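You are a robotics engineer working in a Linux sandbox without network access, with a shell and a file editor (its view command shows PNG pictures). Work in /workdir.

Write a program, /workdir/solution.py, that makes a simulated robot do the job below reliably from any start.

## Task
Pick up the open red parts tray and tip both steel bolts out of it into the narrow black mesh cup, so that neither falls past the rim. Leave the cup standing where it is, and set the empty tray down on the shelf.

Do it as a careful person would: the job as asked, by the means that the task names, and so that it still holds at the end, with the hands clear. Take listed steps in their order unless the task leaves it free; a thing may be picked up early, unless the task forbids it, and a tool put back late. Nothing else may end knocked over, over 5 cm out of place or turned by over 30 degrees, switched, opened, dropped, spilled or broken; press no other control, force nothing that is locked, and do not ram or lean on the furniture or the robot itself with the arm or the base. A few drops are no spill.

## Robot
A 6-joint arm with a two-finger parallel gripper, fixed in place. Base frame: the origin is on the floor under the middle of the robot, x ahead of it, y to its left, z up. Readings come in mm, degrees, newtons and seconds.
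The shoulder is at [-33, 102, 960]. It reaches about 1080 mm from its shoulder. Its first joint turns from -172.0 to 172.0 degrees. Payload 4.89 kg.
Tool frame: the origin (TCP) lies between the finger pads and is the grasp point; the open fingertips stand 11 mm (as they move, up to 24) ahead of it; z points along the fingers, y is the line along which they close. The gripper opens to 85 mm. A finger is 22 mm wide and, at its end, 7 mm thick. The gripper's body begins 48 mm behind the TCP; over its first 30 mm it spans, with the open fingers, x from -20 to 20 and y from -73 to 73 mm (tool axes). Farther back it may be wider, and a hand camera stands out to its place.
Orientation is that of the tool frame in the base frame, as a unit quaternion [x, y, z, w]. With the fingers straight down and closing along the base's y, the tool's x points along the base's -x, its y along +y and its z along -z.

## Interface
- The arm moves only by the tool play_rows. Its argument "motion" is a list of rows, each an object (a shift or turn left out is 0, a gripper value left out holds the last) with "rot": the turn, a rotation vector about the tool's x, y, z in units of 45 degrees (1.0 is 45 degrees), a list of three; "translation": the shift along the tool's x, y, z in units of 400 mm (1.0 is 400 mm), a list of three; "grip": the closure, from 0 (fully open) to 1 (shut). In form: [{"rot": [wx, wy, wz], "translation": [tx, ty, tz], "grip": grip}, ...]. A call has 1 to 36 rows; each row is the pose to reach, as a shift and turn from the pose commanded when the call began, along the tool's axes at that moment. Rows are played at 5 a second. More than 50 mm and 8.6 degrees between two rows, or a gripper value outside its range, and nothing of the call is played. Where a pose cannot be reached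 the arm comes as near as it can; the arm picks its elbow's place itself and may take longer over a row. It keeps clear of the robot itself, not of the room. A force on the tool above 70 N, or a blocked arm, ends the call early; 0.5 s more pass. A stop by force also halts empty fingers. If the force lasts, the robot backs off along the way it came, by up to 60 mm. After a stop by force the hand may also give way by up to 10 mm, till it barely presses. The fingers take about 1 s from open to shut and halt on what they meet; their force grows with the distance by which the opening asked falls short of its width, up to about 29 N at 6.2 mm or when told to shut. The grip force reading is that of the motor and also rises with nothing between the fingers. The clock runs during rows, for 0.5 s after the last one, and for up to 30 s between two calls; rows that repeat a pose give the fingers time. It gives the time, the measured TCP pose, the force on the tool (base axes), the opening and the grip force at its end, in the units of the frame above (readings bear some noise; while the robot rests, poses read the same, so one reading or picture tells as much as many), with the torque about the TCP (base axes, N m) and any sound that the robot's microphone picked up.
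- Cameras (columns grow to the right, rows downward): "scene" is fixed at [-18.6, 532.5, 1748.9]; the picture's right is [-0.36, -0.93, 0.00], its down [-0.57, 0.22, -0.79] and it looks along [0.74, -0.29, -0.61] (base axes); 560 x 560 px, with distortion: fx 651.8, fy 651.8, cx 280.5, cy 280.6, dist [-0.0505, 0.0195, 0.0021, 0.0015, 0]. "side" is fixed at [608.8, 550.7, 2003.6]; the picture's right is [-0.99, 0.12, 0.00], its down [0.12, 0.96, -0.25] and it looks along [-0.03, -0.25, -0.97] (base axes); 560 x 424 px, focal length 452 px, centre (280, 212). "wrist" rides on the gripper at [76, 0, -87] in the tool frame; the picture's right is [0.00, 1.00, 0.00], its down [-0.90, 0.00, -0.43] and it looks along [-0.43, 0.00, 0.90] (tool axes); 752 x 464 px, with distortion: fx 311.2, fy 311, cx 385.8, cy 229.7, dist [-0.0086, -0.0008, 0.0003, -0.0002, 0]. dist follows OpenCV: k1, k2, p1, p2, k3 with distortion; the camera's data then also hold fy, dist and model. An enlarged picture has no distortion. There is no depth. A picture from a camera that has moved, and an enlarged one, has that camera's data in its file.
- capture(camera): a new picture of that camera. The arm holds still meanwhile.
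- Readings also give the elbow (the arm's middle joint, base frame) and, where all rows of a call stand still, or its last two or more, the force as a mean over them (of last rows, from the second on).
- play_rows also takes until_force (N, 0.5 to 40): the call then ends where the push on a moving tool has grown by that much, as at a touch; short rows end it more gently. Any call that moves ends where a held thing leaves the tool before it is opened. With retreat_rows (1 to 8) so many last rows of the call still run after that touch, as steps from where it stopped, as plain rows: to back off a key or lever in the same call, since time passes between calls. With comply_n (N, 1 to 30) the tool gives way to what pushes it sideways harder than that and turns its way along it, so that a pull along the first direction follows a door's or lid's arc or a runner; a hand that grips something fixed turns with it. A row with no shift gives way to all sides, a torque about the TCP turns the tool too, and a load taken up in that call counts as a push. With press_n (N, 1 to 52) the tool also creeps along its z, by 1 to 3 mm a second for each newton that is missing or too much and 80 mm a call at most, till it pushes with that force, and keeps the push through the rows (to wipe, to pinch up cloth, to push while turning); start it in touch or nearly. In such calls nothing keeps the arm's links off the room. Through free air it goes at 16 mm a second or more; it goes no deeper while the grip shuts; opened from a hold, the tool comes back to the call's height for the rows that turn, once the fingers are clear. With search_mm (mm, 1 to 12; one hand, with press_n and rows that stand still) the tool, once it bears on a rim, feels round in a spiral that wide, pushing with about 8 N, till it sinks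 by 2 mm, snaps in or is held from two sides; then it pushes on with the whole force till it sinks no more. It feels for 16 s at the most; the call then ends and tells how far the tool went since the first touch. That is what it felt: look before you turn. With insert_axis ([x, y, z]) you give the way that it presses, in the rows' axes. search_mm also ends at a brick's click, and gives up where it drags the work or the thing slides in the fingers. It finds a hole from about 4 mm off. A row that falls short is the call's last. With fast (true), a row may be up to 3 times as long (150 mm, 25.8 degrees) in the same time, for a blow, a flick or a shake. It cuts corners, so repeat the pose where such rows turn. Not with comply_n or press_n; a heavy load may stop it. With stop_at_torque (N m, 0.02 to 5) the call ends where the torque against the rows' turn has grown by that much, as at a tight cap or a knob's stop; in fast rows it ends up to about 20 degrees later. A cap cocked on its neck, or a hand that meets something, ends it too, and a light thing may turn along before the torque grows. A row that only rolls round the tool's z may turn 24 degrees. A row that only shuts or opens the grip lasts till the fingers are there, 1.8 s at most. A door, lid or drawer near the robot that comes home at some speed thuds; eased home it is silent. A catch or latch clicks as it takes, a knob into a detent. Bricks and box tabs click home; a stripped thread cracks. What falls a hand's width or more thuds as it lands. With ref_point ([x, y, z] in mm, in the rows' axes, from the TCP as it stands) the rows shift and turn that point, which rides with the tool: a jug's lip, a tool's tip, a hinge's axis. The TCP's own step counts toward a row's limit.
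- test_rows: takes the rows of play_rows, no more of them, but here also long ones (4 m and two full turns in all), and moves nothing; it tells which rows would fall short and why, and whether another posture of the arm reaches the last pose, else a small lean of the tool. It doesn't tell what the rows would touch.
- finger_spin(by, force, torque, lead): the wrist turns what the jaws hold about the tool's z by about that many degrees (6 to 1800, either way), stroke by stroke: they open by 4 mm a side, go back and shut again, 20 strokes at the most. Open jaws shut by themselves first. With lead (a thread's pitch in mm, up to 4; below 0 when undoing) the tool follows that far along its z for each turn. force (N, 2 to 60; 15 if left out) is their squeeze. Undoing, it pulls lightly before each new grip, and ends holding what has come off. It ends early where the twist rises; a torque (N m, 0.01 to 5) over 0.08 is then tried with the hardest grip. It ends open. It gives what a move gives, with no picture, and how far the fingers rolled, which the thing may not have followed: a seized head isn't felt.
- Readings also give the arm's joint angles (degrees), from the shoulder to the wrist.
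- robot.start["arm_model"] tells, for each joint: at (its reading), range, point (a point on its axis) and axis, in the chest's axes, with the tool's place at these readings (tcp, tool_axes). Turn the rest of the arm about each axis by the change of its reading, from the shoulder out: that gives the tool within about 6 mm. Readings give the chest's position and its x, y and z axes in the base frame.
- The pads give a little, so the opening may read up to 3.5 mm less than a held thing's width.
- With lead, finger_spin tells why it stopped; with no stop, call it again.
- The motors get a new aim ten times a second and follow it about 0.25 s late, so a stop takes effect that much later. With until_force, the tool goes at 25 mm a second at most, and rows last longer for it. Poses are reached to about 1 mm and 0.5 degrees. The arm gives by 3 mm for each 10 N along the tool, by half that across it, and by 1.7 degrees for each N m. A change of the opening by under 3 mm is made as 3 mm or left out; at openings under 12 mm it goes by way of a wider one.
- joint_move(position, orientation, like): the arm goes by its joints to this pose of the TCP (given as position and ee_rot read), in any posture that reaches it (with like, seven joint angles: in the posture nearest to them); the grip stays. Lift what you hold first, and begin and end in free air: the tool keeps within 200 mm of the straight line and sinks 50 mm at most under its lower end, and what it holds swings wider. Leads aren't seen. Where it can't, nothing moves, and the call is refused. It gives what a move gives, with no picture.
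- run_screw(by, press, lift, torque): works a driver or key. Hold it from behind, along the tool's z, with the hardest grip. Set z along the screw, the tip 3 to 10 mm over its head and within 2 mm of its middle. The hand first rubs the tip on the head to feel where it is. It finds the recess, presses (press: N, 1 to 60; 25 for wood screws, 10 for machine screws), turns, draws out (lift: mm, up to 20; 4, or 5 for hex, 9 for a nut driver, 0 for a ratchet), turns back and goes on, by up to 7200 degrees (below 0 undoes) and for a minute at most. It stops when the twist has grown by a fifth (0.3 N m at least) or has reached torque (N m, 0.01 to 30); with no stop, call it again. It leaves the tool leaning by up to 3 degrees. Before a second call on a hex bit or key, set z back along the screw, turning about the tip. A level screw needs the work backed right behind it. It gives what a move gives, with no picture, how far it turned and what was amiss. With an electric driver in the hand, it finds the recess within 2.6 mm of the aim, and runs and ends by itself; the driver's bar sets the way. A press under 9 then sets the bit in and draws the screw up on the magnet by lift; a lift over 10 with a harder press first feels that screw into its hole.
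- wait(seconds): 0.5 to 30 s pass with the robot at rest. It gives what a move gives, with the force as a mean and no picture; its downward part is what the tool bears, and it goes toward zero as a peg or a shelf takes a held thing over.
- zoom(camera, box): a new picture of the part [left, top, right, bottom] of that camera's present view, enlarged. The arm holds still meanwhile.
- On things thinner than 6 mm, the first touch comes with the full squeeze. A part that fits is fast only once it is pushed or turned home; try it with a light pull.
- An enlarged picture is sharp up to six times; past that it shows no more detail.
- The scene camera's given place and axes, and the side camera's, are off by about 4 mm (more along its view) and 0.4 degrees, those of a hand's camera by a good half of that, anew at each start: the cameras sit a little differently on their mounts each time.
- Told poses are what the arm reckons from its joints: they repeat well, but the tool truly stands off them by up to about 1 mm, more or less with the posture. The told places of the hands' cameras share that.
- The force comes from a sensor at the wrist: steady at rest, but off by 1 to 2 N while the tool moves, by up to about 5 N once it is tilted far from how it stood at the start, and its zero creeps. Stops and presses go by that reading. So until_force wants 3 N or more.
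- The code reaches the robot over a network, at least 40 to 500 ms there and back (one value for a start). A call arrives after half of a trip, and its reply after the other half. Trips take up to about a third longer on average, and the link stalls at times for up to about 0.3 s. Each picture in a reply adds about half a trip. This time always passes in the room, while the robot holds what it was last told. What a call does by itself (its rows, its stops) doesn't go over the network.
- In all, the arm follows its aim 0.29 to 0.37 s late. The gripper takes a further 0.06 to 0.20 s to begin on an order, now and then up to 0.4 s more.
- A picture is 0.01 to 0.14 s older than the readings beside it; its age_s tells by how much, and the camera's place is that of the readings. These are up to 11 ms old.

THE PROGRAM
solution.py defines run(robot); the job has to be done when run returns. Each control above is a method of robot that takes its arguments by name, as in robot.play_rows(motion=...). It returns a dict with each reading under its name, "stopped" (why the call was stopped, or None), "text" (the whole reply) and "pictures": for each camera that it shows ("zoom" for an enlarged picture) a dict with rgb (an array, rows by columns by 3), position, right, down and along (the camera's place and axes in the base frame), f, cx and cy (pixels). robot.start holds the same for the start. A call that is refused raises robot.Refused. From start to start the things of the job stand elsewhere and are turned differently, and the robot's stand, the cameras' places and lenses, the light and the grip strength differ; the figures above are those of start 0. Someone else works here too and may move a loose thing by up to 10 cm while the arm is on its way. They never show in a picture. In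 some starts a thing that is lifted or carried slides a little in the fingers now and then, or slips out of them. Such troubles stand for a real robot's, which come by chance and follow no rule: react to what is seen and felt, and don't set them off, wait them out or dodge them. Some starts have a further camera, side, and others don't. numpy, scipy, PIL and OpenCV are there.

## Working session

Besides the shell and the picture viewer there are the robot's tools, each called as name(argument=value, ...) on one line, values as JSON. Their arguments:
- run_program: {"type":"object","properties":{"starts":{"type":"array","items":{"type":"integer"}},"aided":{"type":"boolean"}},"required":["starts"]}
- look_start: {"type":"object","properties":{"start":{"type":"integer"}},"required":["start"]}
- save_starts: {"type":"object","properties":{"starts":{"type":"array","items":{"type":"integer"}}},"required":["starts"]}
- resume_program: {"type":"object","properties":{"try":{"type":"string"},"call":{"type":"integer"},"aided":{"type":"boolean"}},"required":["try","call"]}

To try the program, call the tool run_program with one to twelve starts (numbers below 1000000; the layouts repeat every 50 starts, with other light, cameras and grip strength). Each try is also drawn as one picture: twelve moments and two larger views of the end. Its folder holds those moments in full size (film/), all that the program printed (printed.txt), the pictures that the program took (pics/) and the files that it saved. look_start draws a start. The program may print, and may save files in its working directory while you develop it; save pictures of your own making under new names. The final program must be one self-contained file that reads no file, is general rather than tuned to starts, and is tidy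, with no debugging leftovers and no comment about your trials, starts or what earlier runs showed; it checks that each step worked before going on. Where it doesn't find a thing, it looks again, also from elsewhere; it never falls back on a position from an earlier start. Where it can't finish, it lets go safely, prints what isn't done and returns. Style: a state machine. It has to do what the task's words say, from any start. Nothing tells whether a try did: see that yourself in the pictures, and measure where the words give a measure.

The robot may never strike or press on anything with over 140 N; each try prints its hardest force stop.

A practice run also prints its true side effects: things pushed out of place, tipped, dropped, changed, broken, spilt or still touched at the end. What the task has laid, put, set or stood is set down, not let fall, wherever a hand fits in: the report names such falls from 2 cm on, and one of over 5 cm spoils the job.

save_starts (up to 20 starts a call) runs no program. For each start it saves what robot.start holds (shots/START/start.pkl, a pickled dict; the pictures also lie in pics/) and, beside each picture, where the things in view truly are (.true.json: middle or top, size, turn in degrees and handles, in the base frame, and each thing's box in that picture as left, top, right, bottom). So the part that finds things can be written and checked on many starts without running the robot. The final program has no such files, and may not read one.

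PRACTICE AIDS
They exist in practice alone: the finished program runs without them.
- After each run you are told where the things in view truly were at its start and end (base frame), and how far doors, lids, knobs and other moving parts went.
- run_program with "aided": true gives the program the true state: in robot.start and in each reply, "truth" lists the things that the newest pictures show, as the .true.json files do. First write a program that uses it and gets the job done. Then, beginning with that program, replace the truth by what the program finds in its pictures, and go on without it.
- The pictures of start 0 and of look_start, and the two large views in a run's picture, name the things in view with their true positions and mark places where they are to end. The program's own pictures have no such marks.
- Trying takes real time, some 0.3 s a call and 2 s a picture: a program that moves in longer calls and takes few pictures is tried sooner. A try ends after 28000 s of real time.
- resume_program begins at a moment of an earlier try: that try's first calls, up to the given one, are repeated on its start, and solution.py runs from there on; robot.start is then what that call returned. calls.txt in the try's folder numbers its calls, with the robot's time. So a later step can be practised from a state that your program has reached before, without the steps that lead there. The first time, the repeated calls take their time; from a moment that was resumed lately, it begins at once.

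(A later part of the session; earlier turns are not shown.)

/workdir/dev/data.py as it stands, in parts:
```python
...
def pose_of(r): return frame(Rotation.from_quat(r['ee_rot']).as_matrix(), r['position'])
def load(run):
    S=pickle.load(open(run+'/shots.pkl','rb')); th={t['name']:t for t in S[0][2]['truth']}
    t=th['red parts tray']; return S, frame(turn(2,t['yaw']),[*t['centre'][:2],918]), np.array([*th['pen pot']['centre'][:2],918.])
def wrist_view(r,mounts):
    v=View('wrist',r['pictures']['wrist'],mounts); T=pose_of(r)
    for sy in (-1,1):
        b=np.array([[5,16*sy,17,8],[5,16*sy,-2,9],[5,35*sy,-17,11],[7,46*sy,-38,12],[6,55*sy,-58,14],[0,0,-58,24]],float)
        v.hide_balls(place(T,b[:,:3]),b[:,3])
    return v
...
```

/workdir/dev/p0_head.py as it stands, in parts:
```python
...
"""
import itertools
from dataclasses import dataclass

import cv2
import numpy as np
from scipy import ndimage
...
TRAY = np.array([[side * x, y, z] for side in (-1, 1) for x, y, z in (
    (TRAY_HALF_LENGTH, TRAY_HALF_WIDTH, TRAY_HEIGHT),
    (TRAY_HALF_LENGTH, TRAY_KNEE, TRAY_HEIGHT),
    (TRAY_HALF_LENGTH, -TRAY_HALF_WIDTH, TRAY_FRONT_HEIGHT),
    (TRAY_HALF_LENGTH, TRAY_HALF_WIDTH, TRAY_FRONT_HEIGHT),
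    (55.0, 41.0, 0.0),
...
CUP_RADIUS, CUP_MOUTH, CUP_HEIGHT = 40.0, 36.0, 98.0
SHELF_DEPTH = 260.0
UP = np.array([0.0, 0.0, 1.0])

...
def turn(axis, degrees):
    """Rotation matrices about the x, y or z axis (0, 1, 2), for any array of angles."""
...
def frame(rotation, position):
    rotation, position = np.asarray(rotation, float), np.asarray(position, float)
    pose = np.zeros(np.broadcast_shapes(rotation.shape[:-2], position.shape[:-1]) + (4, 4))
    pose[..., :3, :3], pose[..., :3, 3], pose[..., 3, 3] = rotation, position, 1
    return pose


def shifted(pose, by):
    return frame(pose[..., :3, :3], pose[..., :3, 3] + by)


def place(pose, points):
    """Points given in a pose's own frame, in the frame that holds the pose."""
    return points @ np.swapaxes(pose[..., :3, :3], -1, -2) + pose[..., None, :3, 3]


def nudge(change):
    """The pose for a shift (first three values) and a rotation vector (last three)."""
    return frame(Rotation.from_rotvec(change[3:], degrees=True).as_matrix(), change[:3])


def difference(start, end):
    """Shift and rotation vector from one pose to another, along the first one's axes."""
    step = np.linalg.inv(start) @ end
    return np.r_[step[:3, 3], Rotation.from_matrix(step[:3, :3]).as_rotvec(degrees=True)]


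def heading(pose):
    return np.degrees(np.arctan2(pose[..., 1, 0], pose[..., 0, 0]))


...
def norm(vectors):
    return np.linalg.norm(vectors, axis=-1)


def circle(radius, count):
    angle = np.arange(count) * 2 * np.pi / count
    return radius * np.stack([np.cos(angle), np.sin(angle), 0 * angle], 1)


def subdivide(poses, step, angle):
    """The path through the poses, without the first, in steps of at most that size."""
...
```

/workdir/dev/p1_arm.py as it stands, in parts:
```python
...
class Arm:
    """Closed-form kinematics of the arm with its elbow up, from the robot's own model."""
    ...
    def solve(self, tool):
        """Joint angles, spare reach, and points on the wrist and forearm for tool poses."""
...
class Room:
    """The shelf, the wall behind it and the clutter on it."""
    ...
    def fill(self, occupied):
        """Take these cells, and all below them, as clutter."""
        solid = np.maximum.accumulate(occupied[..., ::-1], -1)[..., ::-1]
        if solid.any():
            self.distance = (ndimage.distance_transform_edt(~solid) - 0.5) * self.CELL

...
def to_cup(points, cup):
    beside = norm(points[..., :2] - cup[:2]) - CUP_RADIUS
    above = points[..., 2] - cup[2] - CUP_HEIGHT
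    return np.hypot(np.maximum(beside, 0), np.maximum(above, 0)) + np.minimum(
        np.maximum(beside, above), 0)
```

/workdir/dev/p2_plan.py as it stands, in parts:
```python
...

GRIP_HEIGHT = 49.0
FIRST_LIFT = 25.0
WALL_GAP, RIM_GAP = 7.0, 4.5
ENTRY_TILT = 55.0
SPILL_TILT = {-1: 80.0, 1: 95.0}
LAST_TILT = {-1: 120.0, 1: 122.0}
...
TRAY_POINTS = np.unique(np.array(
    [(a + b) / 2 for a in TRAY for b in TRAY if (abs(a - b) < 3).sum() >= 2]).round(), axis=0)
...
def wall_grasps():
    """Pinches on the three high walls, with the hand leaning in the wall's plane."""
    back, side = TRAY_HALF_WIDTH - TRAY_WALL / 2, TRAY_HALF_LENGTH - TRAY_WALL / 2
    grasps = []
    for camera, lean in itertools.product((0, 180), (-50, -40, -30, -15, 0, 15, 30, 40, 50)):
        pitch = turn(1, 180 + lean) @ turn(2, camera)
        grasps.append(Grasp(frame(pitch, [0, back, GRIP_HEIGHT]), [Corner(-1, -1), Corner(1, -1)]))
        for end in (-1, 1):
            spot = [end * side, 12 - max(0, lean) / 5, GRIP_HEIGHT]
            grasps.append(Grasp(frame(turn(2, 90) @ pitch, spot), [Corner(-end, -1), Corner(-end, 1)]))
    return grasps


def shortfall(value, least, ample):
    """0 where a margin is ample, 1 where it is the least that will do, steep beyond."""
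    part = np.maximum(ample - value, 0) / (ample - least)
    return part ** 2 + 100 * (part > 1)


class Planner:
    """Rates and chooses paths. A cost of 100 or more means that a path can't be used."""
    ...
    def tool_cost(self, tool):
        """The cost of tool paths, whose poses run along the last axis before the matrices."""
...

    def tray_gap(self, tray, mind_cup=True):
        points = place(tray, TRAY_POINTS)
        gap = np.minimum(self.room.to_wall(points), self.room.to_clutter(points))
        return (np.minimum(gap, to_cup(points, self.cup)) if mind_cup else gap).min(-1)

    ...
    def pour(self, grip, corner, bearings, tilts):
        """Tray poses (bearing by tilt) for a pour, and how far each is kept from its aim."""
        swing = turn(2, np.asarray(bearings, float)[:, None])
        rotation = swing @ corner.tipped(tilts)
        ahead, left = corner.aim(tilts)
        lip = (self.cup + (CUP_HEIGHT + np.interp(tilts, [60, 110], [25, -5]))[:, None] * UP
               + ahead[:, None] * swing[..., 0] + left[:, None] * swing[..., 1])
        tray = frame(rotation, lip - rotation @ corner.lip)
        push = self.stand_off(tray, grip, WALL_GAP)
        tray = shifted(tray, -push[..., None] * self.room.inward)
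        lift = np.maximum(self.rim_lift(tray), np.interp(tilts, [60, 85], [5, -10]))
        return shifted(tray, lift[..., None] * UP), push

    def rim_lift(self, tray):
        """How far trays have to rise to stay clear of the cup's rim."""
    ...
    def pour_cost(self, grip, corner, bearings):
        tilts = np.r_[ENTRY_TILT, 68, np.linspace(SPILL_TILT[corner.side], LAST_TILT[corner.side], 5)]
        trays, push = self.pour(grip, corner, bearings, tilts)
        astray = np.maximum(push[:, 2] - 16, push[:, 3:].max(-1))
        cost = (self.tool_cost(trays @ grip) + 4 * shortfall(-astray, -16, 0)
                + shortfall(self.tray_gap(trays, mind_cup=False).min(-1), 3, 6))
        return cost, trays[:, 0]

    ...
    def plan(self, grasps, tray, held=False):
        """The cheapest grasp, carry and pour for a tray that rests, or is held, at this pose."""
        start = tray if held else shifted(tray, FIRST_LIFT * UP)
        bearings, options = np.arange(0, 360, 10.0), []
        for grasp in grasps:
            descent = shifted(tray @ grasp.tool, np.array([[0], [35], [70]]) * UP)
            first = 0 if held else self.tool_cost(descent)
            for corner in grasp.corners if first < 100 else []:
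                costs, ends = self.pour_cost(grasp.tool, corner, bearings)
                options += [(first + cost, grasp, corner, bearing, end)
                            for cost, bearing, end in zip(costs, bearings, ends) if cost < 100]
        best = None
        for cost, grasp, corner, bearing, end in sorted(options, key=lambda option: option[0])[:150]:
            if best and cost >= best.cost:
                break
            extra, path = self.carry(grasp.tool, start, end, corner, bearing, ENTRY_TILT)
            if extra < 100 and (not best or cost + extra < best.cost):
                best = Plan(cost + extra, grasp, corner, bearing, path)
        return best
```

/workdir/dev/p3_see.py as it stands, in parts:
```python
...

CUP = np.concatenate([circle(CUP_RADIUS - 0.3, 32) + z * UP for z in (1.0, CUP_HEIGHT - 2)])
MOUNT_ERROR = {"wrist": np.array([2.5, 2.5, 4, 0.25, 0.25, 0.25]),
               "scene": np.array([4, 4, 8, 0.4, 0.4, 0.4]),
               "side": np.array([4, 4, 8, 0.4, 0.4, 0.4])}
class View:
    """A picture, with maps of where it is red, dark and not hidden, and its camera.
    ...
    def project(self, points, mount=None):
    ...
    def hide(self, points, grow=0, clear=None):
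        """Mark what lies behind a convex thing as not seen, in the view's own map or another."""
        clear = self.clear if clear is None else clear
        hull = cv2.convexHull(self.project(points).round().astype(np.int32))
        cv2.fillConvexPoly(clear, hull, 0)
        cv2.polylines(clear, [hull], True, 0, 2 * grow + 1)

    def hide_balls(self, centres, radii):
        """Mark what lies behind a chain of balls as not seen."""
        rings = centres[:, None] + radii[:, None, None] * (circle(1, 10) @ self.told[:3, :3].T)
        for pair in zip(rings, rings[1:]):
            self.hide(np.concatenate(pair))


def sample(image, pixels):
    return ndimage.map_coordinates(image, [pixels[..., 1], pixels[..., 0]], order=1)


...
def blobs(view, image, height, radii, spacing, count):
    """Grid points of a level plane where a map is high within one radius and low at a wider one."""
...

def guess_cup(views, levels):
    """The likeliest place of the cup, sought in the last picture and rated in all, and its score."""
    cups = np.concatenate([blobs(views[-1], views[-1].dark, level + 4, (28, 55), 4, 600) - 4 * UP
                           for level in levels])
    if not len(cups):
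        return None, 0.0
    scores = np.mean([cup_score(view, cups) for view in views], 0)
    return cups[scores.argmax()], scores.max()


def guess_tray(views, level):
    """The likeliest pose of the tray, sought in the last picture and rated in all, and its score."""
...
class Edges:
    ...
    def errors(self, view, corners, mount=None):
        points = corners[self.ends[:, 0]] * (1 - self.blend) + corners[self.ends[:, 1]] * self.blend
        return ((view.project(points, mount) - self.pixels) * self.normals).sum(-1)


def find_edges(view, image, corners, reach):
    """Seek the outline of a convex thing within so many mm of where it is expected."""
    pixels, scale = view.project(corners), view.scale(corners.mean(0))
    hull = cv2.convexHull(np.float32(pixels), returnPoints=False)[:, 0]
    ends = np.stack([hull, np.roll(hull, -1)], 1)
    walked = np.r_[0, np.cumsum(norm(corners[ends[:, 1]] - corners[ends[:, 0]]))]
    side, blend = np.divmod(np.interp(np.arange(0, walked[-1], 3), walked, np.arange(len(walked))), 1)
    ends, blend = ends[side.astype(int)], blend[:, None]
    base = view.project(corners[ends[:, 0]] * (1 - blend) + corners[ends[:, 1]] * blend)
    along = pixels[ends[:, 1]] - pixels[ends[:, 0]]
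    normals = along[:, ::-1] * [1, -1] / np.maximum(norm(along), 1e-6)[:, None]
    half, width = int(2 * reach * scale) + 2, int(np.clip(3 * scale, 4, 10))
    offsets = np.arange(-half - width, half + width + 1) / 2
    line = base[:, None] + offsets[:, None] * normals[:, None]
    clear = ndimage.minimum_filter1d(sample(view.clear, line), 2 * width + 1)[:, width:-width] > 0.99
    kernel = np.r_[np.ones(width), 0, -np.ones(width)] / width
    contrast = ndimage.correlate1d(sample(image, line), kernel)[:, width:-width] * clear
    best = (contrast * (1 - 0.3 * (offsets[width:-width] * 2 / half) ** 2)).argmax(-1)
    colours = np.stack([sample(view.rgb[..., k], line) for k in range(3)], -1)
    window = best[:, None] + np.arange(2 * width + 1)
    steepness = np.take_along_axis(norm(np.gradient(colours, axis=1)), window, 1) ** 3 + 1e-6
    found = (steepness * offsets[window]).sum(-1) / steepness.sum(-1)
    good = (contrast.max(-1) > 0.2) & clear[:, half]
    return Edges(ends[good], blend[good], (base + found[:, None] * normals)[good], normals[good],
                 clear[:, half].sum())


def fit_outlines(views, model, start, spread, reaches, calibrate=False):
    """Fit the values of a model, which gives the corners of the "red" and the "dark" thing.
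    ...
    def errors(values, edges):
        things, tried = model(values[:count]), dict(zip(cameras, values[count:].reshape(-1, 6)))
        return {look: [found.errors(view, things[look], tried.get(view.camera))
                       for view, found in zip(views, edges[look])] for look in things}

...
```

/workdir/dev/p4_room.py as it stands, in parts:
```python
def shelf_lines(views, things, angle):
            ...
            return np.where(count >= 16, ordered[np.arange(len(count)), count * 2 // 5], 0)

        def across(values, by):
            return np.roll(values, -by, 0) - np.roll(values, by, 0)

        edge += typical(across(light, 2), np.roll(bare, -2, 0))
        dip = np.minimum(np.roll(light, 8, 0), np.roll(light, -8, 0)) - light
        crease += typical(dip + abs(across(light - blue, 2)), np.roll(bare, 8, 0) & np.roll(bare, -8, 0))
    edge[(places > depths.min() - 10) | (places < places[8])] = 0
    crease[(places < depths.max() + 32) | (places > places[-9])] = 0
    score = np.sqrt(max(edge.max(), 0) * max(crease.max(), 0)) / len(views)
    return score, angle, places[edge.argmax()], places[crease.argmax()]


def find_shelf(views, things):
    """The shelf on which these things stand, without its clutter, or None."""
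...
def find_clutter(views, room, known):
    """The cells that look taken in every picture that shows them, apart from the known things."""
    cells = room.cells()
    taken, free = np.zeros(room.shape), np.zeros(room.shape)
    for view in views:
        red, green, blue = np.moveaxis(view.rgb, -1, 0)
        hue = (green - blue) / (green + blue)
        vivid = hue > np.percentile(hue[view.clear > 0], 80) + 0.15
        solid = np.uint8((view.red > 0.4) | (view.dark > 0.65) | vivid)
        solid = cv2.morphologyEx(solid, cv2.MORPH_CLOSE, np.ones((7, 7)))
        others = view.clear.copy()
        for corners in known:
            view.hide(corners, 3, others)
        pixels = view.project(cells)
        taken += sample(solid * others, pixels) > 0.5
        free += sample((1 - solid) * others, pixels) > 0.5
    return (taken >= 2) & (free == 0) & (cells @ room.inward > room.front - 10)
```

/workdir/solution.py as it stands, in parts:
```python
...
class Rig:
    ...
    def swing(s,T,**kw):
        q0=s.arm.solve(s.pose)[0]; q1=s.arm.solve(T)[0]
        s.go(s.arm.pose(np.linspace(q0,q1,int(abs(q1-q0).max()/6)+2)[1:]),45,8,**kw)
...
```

View /tmp/t.png

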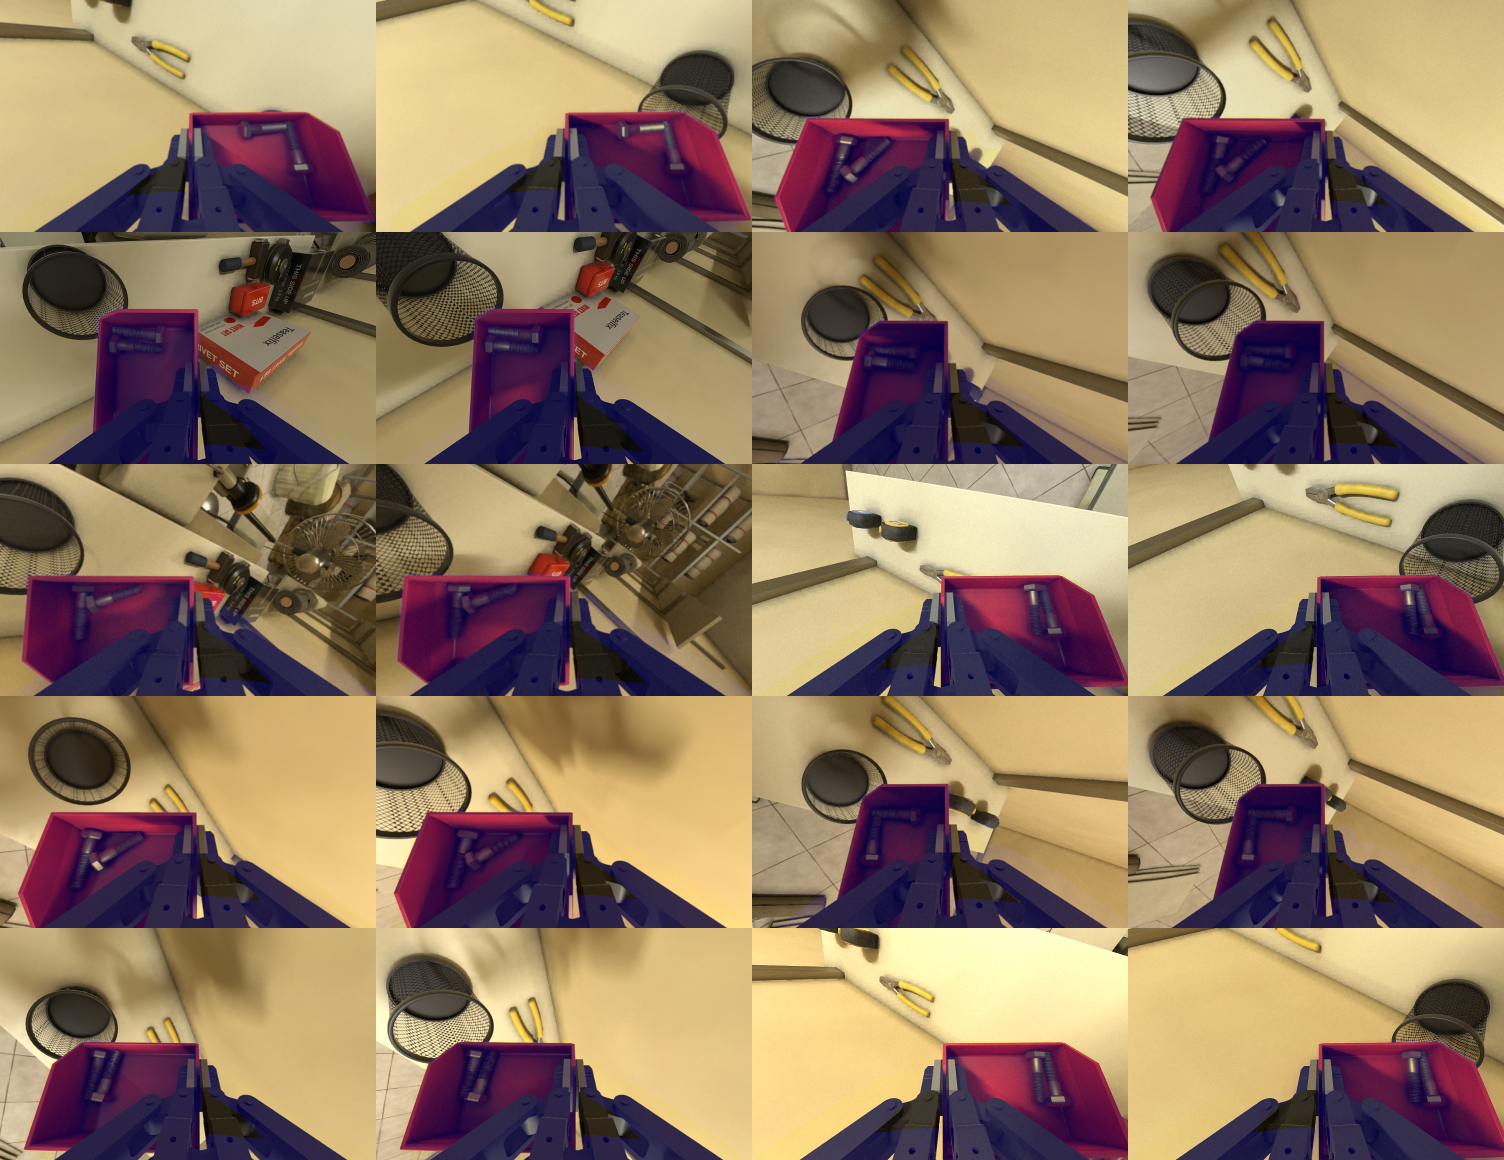

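```bash
cd /workdir; cat > /tmp/b.py <<'E'
exec(''.join(open(f'/workdir/dev/{n}.py').read() for n in ('p0_head','p1_arm','p2_plan','p3_see','p4_room','data','truthroom')))
D=[]
def shape(s): return np.concatenate([circle(r,32)+z*UP for r,z in ((s[0],s[1]),(s[0],s[2]),(s[3],s[4]),(s[3],0.5))])
for run in RUNS:
    S,tray,cup=load(run); mounts={k:np.zeros(6) for k in MOUNT_ERROR}
    V=[wrist_view(r,mounts) for tag,c,r in S if tag=='survey']
    model=lambda x:{'red':place(frame(turn(2,x[2]),[x[0],x[1],x[5]]),TRAY),'dark':CUP+x[3:6]}
    x,q=fit_outlines(V,model,np.r_[tray[:2,3],heading(tray),cup],np.full(6,30.),(10,5,3,3),True)
    for tag,c,r in S:
        if tag=='bottom': held=np.linalg.inv(pose_of(r))@frame(turn(2,x[2]),[x[0],x[1],x[5]])
        if tag in('entry','mid') and c=='wrist' and 'start7' not in run:
            v=wrist_view(r,mounts); v.hide(place(pose_of(r)@held,TRAY),8)
            z,q2=fit_outlines([v],lambda z:{'dark':CUP+z},x[3:],np.full(3,10.),(8,4,2))
            if q2['dark'][0,1]>50: D.append([v,z,cup]); print(q2['dark'][0],(z-cup).round(1),end='; ')
s=np.array([39.7,97,94,39.7,3.])
for it in range(3):
    E=[find_edges(v,v.dark,shape(s)+z,2.5) for v,z,c in D]
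    def res(p): return np.r_[np.concatenate([e.errors(v,shape(p[:5])+p[5+3*k:8+3*k]) for k,((v,z,c),e) in enumerate(zip(D,E))]),np.concatenate([(p[5+3*k:8+3*k]-d[2])/2 for k,d in enumerate(D)]),(p[:5]-[40,97,94,40,3])/2]
    R=least_squares(res,np.r_[s,np.concatenate([d[1] for d in D])],loss='soft_l1'); s=R.x[:5]
    for k,d in enumerate(D): d[1]=R.x[5+3*k:8+3*k]
    print('\n',s.round(1),np.median(abs(R.fun)),np.percentile(abs(R.fun),90))
print(np.mean([d[1]-d[2] for d in D],0))
ims=[]
for (v,z,c),e in list(zip(D,E))[1:12:2]:
    im=np.uint8(v.rgb[...,::-1]-4).copy(); u=v.project(shape(s)+z); cv2.polylines(im,[cv2.convexHull(u.round().astype(np.int32))],True,(0,255,0))
    for p in e.pixels: cv2.circle(im,tuple(p.round().astype(int)),1,(0,0,255),-1)
    ims.append(im[:300,:376] if u[:,0].mean()<376 else im[:300,376:])
cv2.imwrite('/tmp/t.png',np.vstack([np.hstack(ims[:3]),np.hstack(ims[3:6])]))
E
python3 /tmp/b.py
```

```text
[ 92 104] [-3.   1.6 -0.5]; [ 93 108] [1.4 3.9 4. ]; [52 73] [ 2.   1.2 -0.3]; [129 129] [-4.4 -0.5  5.4]; [64 71] [-4.4 -0.2  2.6]; [58 58] [0.9 0.7 4.3]; [ 84 122] [ 2.3 -0.9  2.5]; [68 71] [-4.1 -0.3  0.6]; [53 53] [-4.1  0.6  0.2]; [72 78] [-0.4 -1.1  6.7]; [84 84] [-0.5  1.3  6.9]; [38 67] [-1.   3.2  4.8]; [58 58] [-0.7  3.3  6. ]; [ 92 122] [-0.1  2.7  3.3]; [119 120] [1.4 5.3 6.4]; [ 85 124] [1.3 4.6 3.9]; [ 89 102] [-1.3  2.  -1.2]; 
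 [ 39.8 100.4  93.6  39.8   3.1] 0.6124340774521307 2.3735986734671415

 [ 39.6 101.7  94.   39.6   3.1] 0.604862568739413 2.619859752623355

 [ 39.4 102.9  94.   39.4   3.2] 0.6308300878385342 2.593973524431048
[-1.09813308  2.06582519 -0.93960143]
```

View /tmp/t.png

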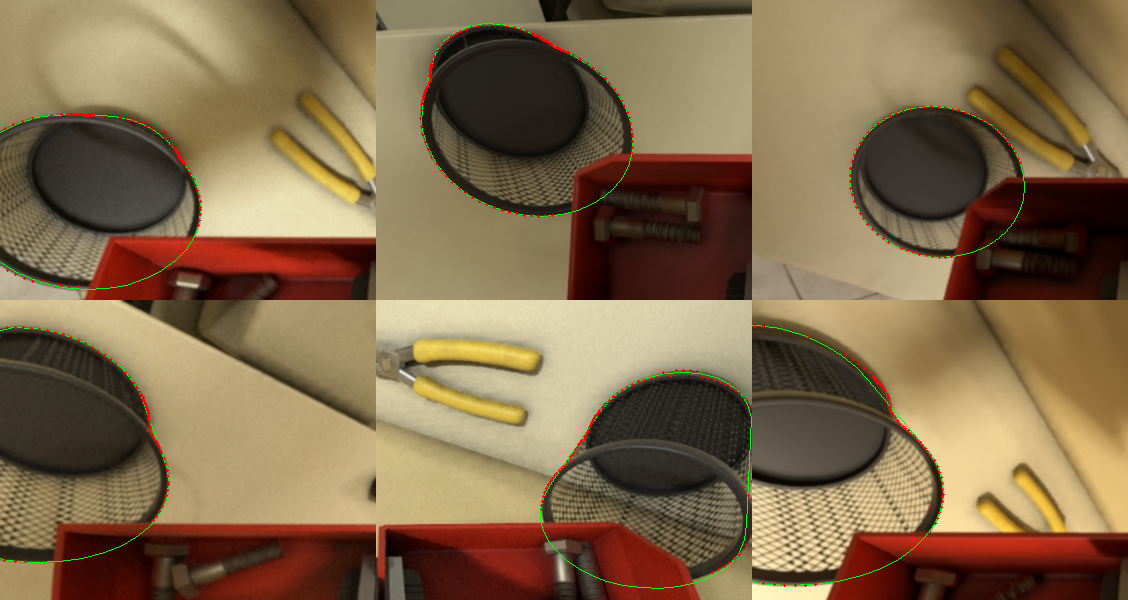

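```bash
cd /workdir; python3 - <<'E'
s=open('/workdir/dev/p3_see.py').read()
s=s.replace('''    walked = np.r_[0, np.cumsum(norm(corners[ends[:, 1]] - corners[ends[:, 0]]))]
''','''    walked = np.r_[0, np.cumsum(norm(pixels[ends[:, 1]] - pixels[ends[:, 0]]))] / scale
''')
open('/workdir/dev/p3_see.py','w').write(s)
s=open('/tmp/b.py').read()
s=s.replace("(p[:5]-[40,97,94,40,3])/2","(p[:5]-[40,97,94,40,3])/[5,.1,1,5,1]").replace("print(q2['dark'][0],(z-cup).round(1),end='; ')","").replace("range(3):","range(4):")
open('/tmp/b.py','w').write(s)
E
python3 /tmp/b.py
```

```text
 [39.9 98.5 94.  39.8  3. ] 0.4240665716521421 2.4715674570041273

 [40.  98.3 94.2 39.8  3. ] 0.42001771038968777 2.5652661468083466

 [39.9 98.6 94.2 39.7  3. ] 0.4133379944203358 2.5415506472957183

 [39.9 98.4 94.2 39.8  3. ] 0.4249870953466339 2.5743183835865486
[-0.55120863  2.2796994   1.16400727]
```

```bash
cd /workdir; python3 - <<'E'
s=open('dev/p3_see.py').read()
s=s.replace("CUP = np.concatenate([circle(CUP_RADIUS - 0.3, 32) + z * UP for z in (1.0, CUP_HEIGHT - 2)])","CUP = np.concatenate([circle(CUP_RADIUS, 32) + z * UP for z in (0.5, CUP_HEIGHT - 0.5)])")
s=s.replace('''def guess_cup(views, levels):
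    """The likeliest place of the cup, sought in the last picture and rated in all, and its score."""
    cups = np.concatenate([blobs(views[-1], views[-1].dark, level + 4, (28, 55), 4, 600) - 4 * UP
                           for level in levels])
''','''def guess_cup(views, levels):
    """The likeliest place of the cup, sought in the last picture and rated in all, and its score."""
    cups = np.concatenate([blobs(views[-1], views[-1].dark, level + 4, (28, 55), 4, 600) - 4 * UP
                           for level in levels])
''')
open('dev/p3_see.py','w').write(s)

s=open('dev/p4_room.py').read()
s=s.replace('''    edge[(places > depths.min() - 10) | (places < places[8])] = 0
    crease[(places < depths.max() + 32) | (places > places[-9])] = 0
    score = np.sqrt(max(edge.max(), 0) * max(crease.max(), 0)) / len(views)
    return score, angle, places[edge.argmax()], places[crease.argmax()]
''','''    edge[(places > depths.min() - 5) | (places < places[8])] = 0
    crease[(places < depths.max() + 32) | (places > places[-9])] = 0
    peaks = (edge == ndimage.maximum_filter1d(edge, 7)) & (edge >= min(0.06 * len(views), edge.max()))
    front = np.flatnonzero(peaks)[-1]
    return np.sqrt(edge[front] * crease.max()) / len(views), angle, places[front], places[crease.argmax()]
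''')
s=s.replace("(taken >= 2)","(taken >= 3)")
open('dev/p4_room.py','w').write(s)

s=open('dev/p2_plan.py').read()
s=s.replace('''GRIP_HEIGHT = 49.0
FIRST_LIFT = 25.0
''','''GRIP_HEIGHT = 48.0
FIRST_LIFT, HOVER = 25.0, 70.0
''').replace("ENTRY_TILT = 55.0","ENTRY_TILT, CHECK_TILT = 55.0, 75.0")
s=s.replace("12 - max(0, lean) / 5","12 - max(0, lean) / 5 + min(0, lean) / 10")
s=s.replace('''        lift = np.maximum(self.rim_lift(tray), np.interp(tilts, [60, 85], [5, -10]))
        return shifted(tray, lift[..., None] * UP), push
''','''        dip = self.cup[2] + CUP_HEIGHT - place(tray, TRAY)[..., 2].min(-1)
        lift = np.maximum(self.rim_lift(tray), dip + np.interp(tilts, [CHECK_TILT, 90], [9, -25]))
        return shifted(tray, lift[..., None] * UP), push
''')
s=s.replace('''        lip = (self.cup + (CUP_HEIGHT + np.interp(tilts, [60, 110], [25, -5]))[:, None] * UP
               + ahead[:, None] * swing[..., 0] + left[:, None] * swing[..., 1])
''','''        lip = self.cup + CUP_HEIGHT * UP + ahead[:, None] * swing[..., 0] + left[:, None] * swing[..., 1]
''')
s=s.replace('''            descent = shifted(tray @ grasp.tool, np.array([[0], [35], [70]]) * UP)
            first = 0 if held else self.tool_cost(descent)
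''','''            first = 0 if held else self.descent_cost(tray @ grasp.tool)
''')
s=s.replace('''    def tray_gap(self''','''    def descent_cost(self, tool):
        return self.tool_cost(shifted(tool[..., None, :, :], np.linspace(0, HOVER, 3)[:, None] * UP))

    def route(self, start, end):
        """The best path for the empty hand: up, across by its joints, and down."""
        paths, lengths = [], []
        for height, back in itertools.product((130, 200, 270, 340), (0, 70, 150)):
            ends = np.array([start, end])
            rise = np.maximum(self.room.level + height - ends[:, 2, 3], 0)
            by = rise[:, None] * UP - back * self.room.inward
            joints = self.arm.solve(shifted(ends, by))[0]
            parts = np.linspace(0, 1, 6)[:-1, None]
            paths.append(np.concatenate([shifted(start, parts * by[0]),
                                         self.arm.pose(np.linspace(*joints, 30)),
                                         shifted(end, parts[::-1] * by[1])]))
            lengths.append(norm(by).sum() / 1000)
        paths = np.array(paths)
        costs = self.tool_cost(paths[:, :, None])
        costs = np.maximum(costs - np.maximum(costs[:, :1], costs[:, -1:]), 0).max(-1) + costs.mean(-1)
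        return paths[(costs + lengths).argmin()]

    def vantage(self, eye, target, camera, flipped=False):
        """A safe tool pose from which the wrist camera, near the eye, sees a target beside the fingers."""
        toward = (self.arm.base - eye) * [1, 1, 0]
        eyes = eye + np.arange(0, 400, 25)[:, None] * toward / norm(toward)
        rays = (target - eyes) / norm(target - eyes)[:, None]
        x = np.cross(self.room.along if flipped else -self.room.along, rays)
        x /= norm(x)[:, None]
        rotations = np.stack([x, np.cross(rays, x), rays], -1) @ turn(1, 11)
        poses = frame(rotations, eyes - rotations @ camera)
        return poses[(self.tool_cost(poses[:, None]) + 0.1 * np.arange(len(poses))).argmin()]

    def resting_place(self, grip, wish):
        """The free place on the shelf for the level tray that is nearest to the one wished for."""
        room = self.room
        steps = np.array(list(itertools.product(np.arange(-300, 301, 15), np.arange(-150, 151, 15), [0])))
        trays = shifted(wish, steps @ room.axes)
        inside = trays[:, :3, 3] @ room.inward - room.front
        cost = (self.descent_cost(trays @ grip) + shortfall(self.tray_gap(trays), 0, 15)
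                + shortfall(inside, 25, 60) + norm(steps) / 10)
        untouched = to_cup(place(wish, TRAY_POINTS), self.cup).min() > 6
        return wish if untouched and self.descent_cost(wish @ grip) < 200 else trays[cost.argmin()]

    def tray_gap(self''')
open('dev/p2_plan.py','w').write(s)
E
cat > dev/p5_job.py <<'E'


# ---------------------------------------------------------------- the hand

AJAR, SHUT = 0.74, 1.0
FINGER = np.array([[5, 16, 19, 8], [5, 16, -2, 10], [5, 30, -17, 16], [7, 42, -38, 17],
                   [6, 55, -58, 14], [0, 0, -58, 24], [5, 12, -30, 10], [5, 12, 15, 8]], float)


class Hand:
    """The robot's controls and its newest readings."""

    def __init__(self, robot):
        self.robot = robot
        self.mounts = {camera: np.zeros(6) for camera in MOUNT_ERROR}
        self.fixed_cameras = [name for name in ("scene", "side") if name in robot.start["pictures"]]
        self.note(robot.start)
        eye = np.array(robot.start["pictures"]["wrist"]["position"])
        self.camera = (eye - self.pose[:3, 3]) @ self.pose[:3, :3]

    def note(self, reply):
        self.pose = frame(Rotation.from_quat(reply["ee_rot"]).as_matrix(), reply["position"])
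        self.width, self.stopped = reply["width"], reply.get("stopped")

    @property
    def pinches_wall(self):
        return 1.2 < self.width < 5.5

    def move(self, poses, step=20, angle=6, grip=None, **options):
        """Go through these tool poses, so many mm and degrees a row. Tells whether it arrived."""
        path = subdivide([self.pose, *poses], step, angle)
        for first in range(0, len(path), 34):
            part = path[first:first + 34]
            changes = [difference(self.pose, pose) for pose in part + 2 * part[-1:]]
            rows = [{"translation": list(change[:3] / 400), "rot": list(change[3:] / 45)}
                    | ({} if grip is None else {"grip": grip}) for change in changes]
            self.note(self.robot.play_rows(motion=rows, **options))
            if self.stopped or norm(difference(self.pose, part[-1])) > 8:
                return False
        return True

    def set_grip(self, grip):
        self.note(self.robot.play_rows(motion=[{"grip": grip}] * 3))

    def wait(self, seconds):
        self.note(self.robot.wait(seconds=seconds))

    def look(self, camera="wrist", close_on=None):
        """A new picture, enlarged on these points of an earlier one if such are given."""
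        if close_on is None:
            picture = self.robot.capture(camera=camera)["pictures"][camera]
        else:
            picture = self.robot.zoom(camera=camera, box=close_on)["pictures"]["zoom"]
        view = View(camera, picture, self.mounts)
        for side in (-1, 1) if camera == "wrist" else ():
            view.hide_balls(place(self.pose, FINGER[:, :3] * [1, side, 1]), FINGER[:, 3])
        return view


# ---------------------------------------------------------------- the job

def standing(values):
    """The pose of a tray that stands at x, y and z with a heading."""
    return frame(turn(2, values[3]), values[:3])


def agrees(counts, part=0.6):
    """Whether enough of an outline is in sight, and whether that lies where it is expected."""
    return (counts[..., 1] >= 20) & (counts[..., 0] >= part * counts[..., 1])


class State(Enum):
    FIND, OVERVIEW, SURVEY, PLAN, APPROACH, GRASP, LIFT, CARRY, AIM, POUR = range(10)
    RETURN, REPLAN, SET_DOWN, RELEASE, INSPECT, GIVE_UP, DONE = range(10, 17)


class Job:
    """A state machine. Each state is the method of its name, and gives the next state."""

    MOST_VISITS = 7

    def __init__(self, robot):
        self.hand, self.arm = Hand(robot), Arm(robot.start)
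        self.outset = self.hand.pose
        self.visits = Counter()
        self.focus = self.room = self.cup = self.tray = None
        self.chosen = self.grip = self.way_back = None
        self.holding = self.cup_moved = False
        self.pours = 0
        self.trouble = "the job was not begun"

    def run(self):
        state = State.FIND
        while state is not State.DONE:
            self.visits[state] += 1
            if self.visits[state] > self.MOST_VISITS and state not in (State.SET_DOWN, State.RELEASE):
                state = State.GIVE_UP
            state = getattr(self, state.name.lower())()

    def fail(self, trouble, state):
        print(f"{trouble}; next: {state.name.lower()}")
        self.trouble = trouble
        return state

    # ------------------------------------------------------------ helpers

    @property
    def planner(self):
        return Planner(self.arm, self.room, self.cup)

    def travel(self, pose):
        return self.hand.move(self.planner.route(self.hand.pose, pose), 40, 8, grip=AJAR)

    def look_from(self, eye, target, flipped=False):
        self.travel(self.planner.vantage(eye, target, self.hand.camera, flipped))
        return self.hand.look()

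    def move_tray(self, trays, step=20, angle=6):
        """Take the held tray through these poses. Tells whether it arrived, still held."""
        return self.hand.move(trays @ self.grip, step, angle) and self.hand.pinches_wall

    @property
    def held_tray(self):
        return self.hand.pose @ np.linalg.inv(self.grip)

    def locate(self, views, levels, calibrate):
        """Find the tray and the cup in these pictures. Tells whether the last ones bear it out."""
        cup, cup_found = guess_cup(views, levels)
        tray, tray_found = guess_tray(views, cup[2]) if cup_found > 0.3 else (None, 0)
        if tray_found < 0.3:
            return False

        def model(values):
            return {"red": place(standing(values), TRAY), "dark": CUP + values[[4, 5, 2]]}

        fits = []
        for flip in (0, 180):
            start = np.r_[tray[:3, 3], heading(tray) + flip, cup[:2]]
            fits.append(fit_outlines(views, model, start, np.full(6, 30.0), (12, 6, 3, 3)))
        values, counts = max(fits, key=lambda fit: fit[1]["red"][:, 0].sum())
        if calibrate:
            values, counts = fit_outlines(views, model, values, np.full(6, 30.0), (6, 3, 3), True)
        self.tray, self.cup = standing(values), values[[4, 5, 2]]
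        part = 0.6 if calibrate else 0.4
        return all(agrees(count, part)[-1] and agrees(count, part).mean() > 0.6 for count in counts.values())

    def refit_tray(self, view):
        """Correct the standing tray's pose from a picture. Tells whether it is still about there."""
        start = np.r_[self.tray[:3, 3], heading(self.tray)]
        values, counts = fit_outlines([view], lambda values: {"red": place(standing(values), TRAY)},
                                      start, np.array([2, 2, 0.3, 2]), (8, 4, 3))
        if agrees(counts["red"][0]):
            self.tray = standing(values)
        return agrees(counts["red"][0])

    def refit_cup(self, view):
        """Correct the cup's place from a picture. Tells whether it is still about there."""
        cup, counts = fit_outlines([view], lambda cup: {"dark": CUP + cup},
                                   self.cup, np.array([4, 4, 0.3]), (12, 6, 3))
        if agrees(counts["dark"][0]):
            self.cup = cup
        return agrees(counts["dark"][0])

    def refit_grip(self, view):
        """Find how the tray now sits in the fingers. Tells whether the hold is still sound."""
        tool, held = self.hand.pose, np.linalg.inv(self.grip)
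        slide, counts = fit_outlines([view], lambda slide: {"red": place(tool @ nudge(slide) @ held, TRAY)},
                                     np.zeros(6), np.array([8, 1, 8, 1, 10, 1.0]), (14, 7, 3, 2))
        if not agrees(counts["red"][0]):
            return False
        self.grip = np.linalg.inv(nudge(slide) @ held)
        view.hide(place(self.held_tray, TRAY), 4)
        drift = difference(self.chosen.grasp.tool, self.grip)
        return self.grip[2, 3] < GRIP_HEIGHT + 11 and norm(drift[3:]) < 15

    def follow_cup(self, view):
        """Look for the cup with any camera that shows it. Tells whether it has been moved."""
        for camera in ["wrist"] + self.hand.fixed_cameras:
            cup, score = guess_cup([view if camera == "wrist" else self.hand.look(camera)], [self.cup[2]])
            if score > 0.55 and norm(cup - self.cup) < 160:
                moved = norm(cup - self.cup) > 15
                self.cup = cup if moved else self.cup
                return moved
        return False

    def pour_path(self, first, last, step=2.5):
        tilts = np.linspace(first, last, int(abs(last - first) / step) + 1)
        return self.planner.pour(self.grip, self.chosen.corner, [self.chosen.bearing], tilts)[0][0]

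    # ------------------------------------------------------------ states

    def find(self):
        """Spot the cup roughly: with the fixed cameras, then with the hand turned about the base."""
        turns = (0, 30, -30, 60, -60, 15, -15)[self.visits[State.FIND] - 1]
        if self.visits[State.FIND] > 1:
            pose = frame(turn(2, turns), [0, 0, 0]) @ self.outset
            pose[:3, :3] = turn(2, np.degrees(np.arctan2(pose[1, 3], pose[0, 3]))) @ turn(1, 150)
            joints = self.arm.solve(np.array([self.hand.pose, pose]))[0]
            if not (self.travel(pose) if self.room else
                    self.hand.move(self.arm.pose(np.linspace(*joints, 20)), 40, 8, grip=AJAR)):
                return self.fail("the arm could not go to look around", State.GIVE_UP)
        cameras = self.hand.fixed_cameras
        for camera in cameras if self.visits[State.FIND] == 1 else ["wrist"] + cameras:
            view = self.hand.look(camera)
            cup, score = guess_cup([view], np.arange(500, self.outset[2, 3] - 100, 35))
            if score > 0.55:
                tray, score = guess_tray([view], cup[2])
                near = score > 0.6 and norm(tray[:3, 3] - cup) < 600
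                self.cup, self.focus = cup, (cup + tray[:3, 3]) / 2 if near else cup
                return State.OVERVIEW
        return self.fail("the cup is not in sight", State.FIND)

    def overview(self):
        """From well back, find the tray, the cup and the lie of the shelf."""
        outward = self.focus * [1, 1, 0] / norm(self.focus[:2])
        depth = self.focus @ outward
        self.room = Room(self.focus[2], outward, depth - 130, depth + 40, self.focus)
        view = self.look_from(self.focus - 260 * outward + 470 * UP, self.focus)
        if not self.locate([view], self.focus[2] + np.arange(-120, 121, 10), False):
            return self.fail("the tray and the cup are not both in sight", State.FIND)
        room = find_shelf([view], np.array([self.tray[:3, 3], self.cup]))
        if not room:
            return self.fail("the shelf's edges are not in sight", State.FIND)
        self.room = room
        return State.SURVEY

    def survey(self):
        """Measure the things, the shelf and its clutter from several sides."""
        room = self.room
        low, high = np.sort(np.array([self.tray[:3, 3], self.cup]) @ room.along)
        middle, depth = (low + high) / 2, (room.front + room.wall) / 2
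        views = []
        for at, back, height, toward, flipped in (
                (high + 170, 230, 430, middle + 30, False), (middle, 430, 380, middle, False),
                (low - 250, 250, 430, low, False), (low - 170, 30, 470, low - 50, True),
                (high, 30, 450, middle + 30, True), (middle - 40, 110, 450, middle - 20, True)):
            views.append(self.look_from([at, depth - back, room.level + height] @ room.axes,
                                        [toward, depth, room.level + 30] @ room.axes, flipped))
        if not self.locate(views, room.level + np.arange(-32, 33, 8), True):
            again = State.SURVEY if self.visits[State.SURVEY] % 2 else State.FIND
            return self.fail("the pictures do not agree on the tray and the cup", again)
        room = find_shelf(views[::-1], np.array([self.tray[:3, 3], self.cup]))
        if not room:
            return self.fail("the shelf's edges are not in sight", State.FIND)
        room.fill(find_clutter(views, room, [place(self.tray, TRAY), CUP + self.cup]))
        self.room = room
        return State.INSPECT if self.pours else State.PLAN

    def plan(self):
        self.chosen = self.planner.plan(wall_grasps(), self.tray)
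        if not self.chosen:
            return self.fail("no safe way to pour was found", State.SURVEY)
        self.grip = self.chosen.grasp.tool
        return State.APPROACH

    def approach(self):
        """Come down over the tray's wall, making sure that the things have not been moved."""
        if not self.travel(shifted(self.tray @ self.grip, (HOVER + 50) * UP)):
            return self.fail("the way to the tray was blocked", State.SURVEY)
        for height in (HOVER - 20, 0):
            view = self.hand.look()
            if not self.refit_tray(view) or (height and self.follow_cup(view)):
                return self.fail("the tray or the cup has been moved", State.RELEASE)
            if not self.hand.move([shifted(self.tray @ self.grip, height * UP)], 10, until_force=6):
                return self.fail("the hand met something over the tray", State.RELEASE)
        return State.GRASP

    def grasp(self):
        self.hand.set_grip(SHUT)
        if not self.hand.pinches_wall:
            return self.fail("the fingers did not close on the tray's wall", State.RELEASE)
        self.holding = True
        return State.LIFT

    def lift(self):
        """Raise the tray a little and see that it has come along."""
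        self.way_back = []
        if not (self.move_tray(shifted(self.tray, FIRST_LIFT * UP)[None], 8)
                and self.refit_grip(self.hand.look())):
            return self.fail("the tray slipped as it was lifted", State.SET_DOWN)
        return State.CARRY

    def carry(self):
        """Take the tray over the cup, tipping it far enough to gather the bolts in a corner."""
        path = np.concatenate([self.chosen.carry, self.pour_path(ENTRY_TILT, CHECK_TILT, 5)])
        for part in np.split(path, [5, len(self.chosen.carry)]):
            arrived = self.move_tray(part)
            self.way_back += [tray for tray in part[:norm((part - self.held_tray)[:, :3, 3]).argmin() + 1]]
            if not arrived:
                return self.fail("the tray slipped or met something on the way", State.RETURN)
        return State.AIM

    def aim(self):
        """With the tray still clear of the rim, see how it is held and where the cup stands."""
        view = self.hand.look()
        if not self.refit_grip(view):
            return self.fail("the tray has slid in the fingers", State.RETURN)
        if not self.refit_cup(view) and self.follow_cup(view):
            self.cup_moved = True
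            return self.fail("the cup has been moved", State.RETURN)
        if self.planner.pour_cost(self.grip, self.chosen.corner, [self.chosen.bearing])[0][0] >= 200:
            return self.fail("the pour is no longer safe", State.RETURN)
        return State.POUR

    def pour(self):
        """Tip on slowly with the lip in the cup's mouth, then tip back."""
        last = LAST_TILT[self.chosen.corner.side] + 6 * min(self.pours, 2)
        self.pours += 1
        if self.move_tray(self.pour_path(CHECK_TILT, last), 6, 2.6):
            self.hand.wait(1.0)
            self.move_tray(self.pour_path(last, CHECK_TILT, 7), 15, 8)
        return State.RETURN

    def return_(self):
        """Retrace the way to where the tray was level."""
        if self.hand.pinches_wall and self.way_back[4:]:
            self.move_tray(np.array(self.way_back[:3:-1]), 25, 7)
        return State.SET_DOWN

    def set_down(self):
        """Lower the tray until the shelf takes it."""
        if self.hand.pinches_wall:
            self.refit_grip(self.hand.look())
            self.tray = self.planner.resting_place(self.grip, self.tray)
            height = self.held_tray[2, 3] - self.tray[2, 3]
            if height > FIRST_LIFT + 10:
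                self.move_tray(shifted(self.tray, np.array([[height], [FIRST_LIFT + 10]]) * UP), 15)
            self.hand.move([shifted(self.tray @ self.grip, -7 * UP)], 3, 3, until_force=4)
        return State.RELEASE

    def release(self):
        """Open the fingers and take the hand up out of the tray."""
        set_down = self.holding and self.hand.pinches_wall
        self.hand.set_grip(AJAR)
        self.holding = False
        rise = max(self.room.level + GRIP_HEIGHT + HOVER - self.hand.pose[2, 3], 10)
        self.hand.move([shifted(self.hand.pose, rise * UP)], 12)
        return State.INSPECT if set_down and self.pours else State.SURVEY

    def inspect(self):
        """See from above that the tray stands empty and that the cup still stands."""
        back = 40 * self.room.inward
        view = self.look_from(self.cup - back + 400 * UP, self.cup + 30 * UP, True)
        if not self.refit_cup(view):
            return self.fail("the cup is not where it stood", State.SURVEY)
        self.hand.look(close_on=box_round(view, CUP + self.cup))
        view = self.look_from(self.tray[:3, 3] - back + 400 * UP, self.tray[:3, 3], True)
        if not self.refit_tray(view):
            return self.fail("the tray does not stand where it was set down", State.SURVEY)
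        view = self.hand.look(close_on=box_round(view, place(self.tray, TRAY)))
        if steel_in_tray(view, self.tray) > 120:
            return self.fail("a bolt is still in the tray", State.PLAN)
        print("Done: the tray stands empty on the shelf and the cup is in its place.")
        return State.DONE

    def give_up(self):
        if self.holding:
            self.return_()
            self.set_down()
            self.release()
        left = "the result is not confirmed" if self.pours else "the bolts have not been poured"
        print(f"Not finished: {self.trouble}; {left}.")
        return State.DONE


def run(robot):
    Job(robot).run()
E
cat >> dev/p4_room.py <<'E'


def box_round(view, corners):
    """The box for an enlarged picture of a thing."""
    pixels, size = view.project(corners), view.red.shape[::-1]
    return [int(value) for value in np.clip([pixels.min(0) - 8, pixels.max(0) + 8], 0, size).ravel()]


def steel_in_tray(view, tray):
    """The area in mm2 over the tray's floor that is not red."""
    grid = np.array(list(itertools.product(np.arange(-50, 51), np.arange(-36, 37), [10])))
    return (sample(view.red, view.project(place(tray, grid))) < 0.5).sum()
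E
python3 - <<'E'
s=open('/workdir/dev/p0_head.py').read()
s=s.replace("import itertools\nfrom dataclasses import dataclass\n","import itertools\nfrom collections import Counter\nfrom dataclasses import dataclass\nfrom enum import Enum\n").replace("SHELF_DEPTH = 260.0\n","")
open('/workdir/dev/p0_head.py','w').write(s)
s=open('/workdir/dev/p5_job.py').read()
s=s.replace("RETURN, REPLAN, SET_DOWN, RELEASE, INSPECT, GIVE_UP, DONE = range(10, 17)","RETRACE, SET_DOWN, RELEASE, INSPECT, GIVE_UP, DONE = range(10, 16)").replace("State.RETURN","State.RETRACE").replace("return_(","retrace(").replace("self.holding = self.cup_moved = False","self.holding = False").replace("            self.cup_moved = True\n","")
open('/workdir/dev/p5_job.py','w').write(s)
E
cat > dev/probe.py <<'E'


import pickle
class Probe:
    def __init__(s,robot):
        s.robot=robot; s.start=robot.start; s.Refused=robot.Refused; s.shots=[('start','all',robot.start)]; s.rd=robot.start; s.tag=''; s.truth={}; s.lines=[]; s.note(robot.start)
    def note(s,r):
        if 'position' in r: s.rd=r
        for t in r.get('truth',[]):
            if t['name'] in('pen pot','red parts tray') or 'bolt' in t['name']: s.truth[t['name']]=t
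        if r.get('heard'): s.lines.append(f"heard {r['heard']} in {s.tag} {s.rd['t']}")
        if r.get('stopped'): s.lines.append(f"stopped in {s.tag} {s.rd['t']} {r['stopped'][:70]}")
        return r
    def play_rows(s,**k): return s.note(s.robot.play_rows(**k))
    def wait(s,**k): return s.note(s.robot.wait(**k))
    def capture(s,camera): r=s.note(s.robot.capture(camera=camera)); s.shots.append((s.tag,camera,{**s.rd,**r})); return r
    def zoom(s,camera,box): r=s.note(s.robot.zoom(camera=camera,box=box)); s.shots.append((s.tag,'zoom',{**s.rd,**r})); return r
def run(robot):
    np.set_printoptions(suppress=True,precision=1,linewidth=200)
    p=Probe(robot); job=Job(p)
    def wrapstate(name):
        f=getattr(job,name)
        def g():
            p.tag=name; out=f(); l=f"{name} t={p.rd['t']} w={p.rd['width']} ff={p.rd['finger_force']}"
            if job.cup is not None: l+=f" cup {job.cup}"
            if job.tray is not None: l+=f" tray {job.tray[:3,3]} {heading(job.tray):.1f}"
            if name=='survey' and job.room: l+=f" room {np.degrees(np.arctan2(*job.room.inward[1::-1])):.1f} {job.room.front:.0f} {job.room.wall:.0f} mount {job.hand.mounts['wrist']}"
            if name=='plan' and job.chosen: c=job.chosen; q=f"plan {c.cost:.1f} {c.corner.end} {c.corner.side} b{c.bearing:.0f} at{c.grasp.tool[:2,3]} z{c.grasp.tool[:3,2]} cam{c.grasp.tool[2,0]:.1f}"; l+=' '+q; print(q)
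            if name in('lift','aim','set_down'): l+=f" drift {difference(job.chosen.grasp.tool,job.grip)}"
            if p.truth and job.tray is not None:
                T=job.held_tray if job.holding else job.tray; t=p.truth['red parts tray']
                l+=f" | ERR tray {place(T,np.array([[0,0,26.2]]))[0]-t['centre']} cup {job.cup+49*UP-p.truth['pen pot']['centre']}"
            p.lines.append(l); return out
        setattr(job,name,g)
    for st in State:
        if st is not State.DONE: wrapstate(st.name.lower())
    try: job.run()
    finally:
        open('log.txt','w').write('\n'.join(p.lines)+'\n'); pickle.dump(p.shots,open('shots.pkl','wb'))
E
cat > build.sh <<'E'
#!/bin/sh
cd /workdir; cat dev/p0_head.py dev/p1_arm.py dev/p2_plan.py dev/p3_see.py dev/p4_room.py dev/p5_job.py $([ "$1" = probe ] && echo dev/probe.py) > solution.py; python3 -c "import solution"; rm -rf __pycache__
E
chmod +x build.sh; ./build.sh probe
```

```text
(no output)
```

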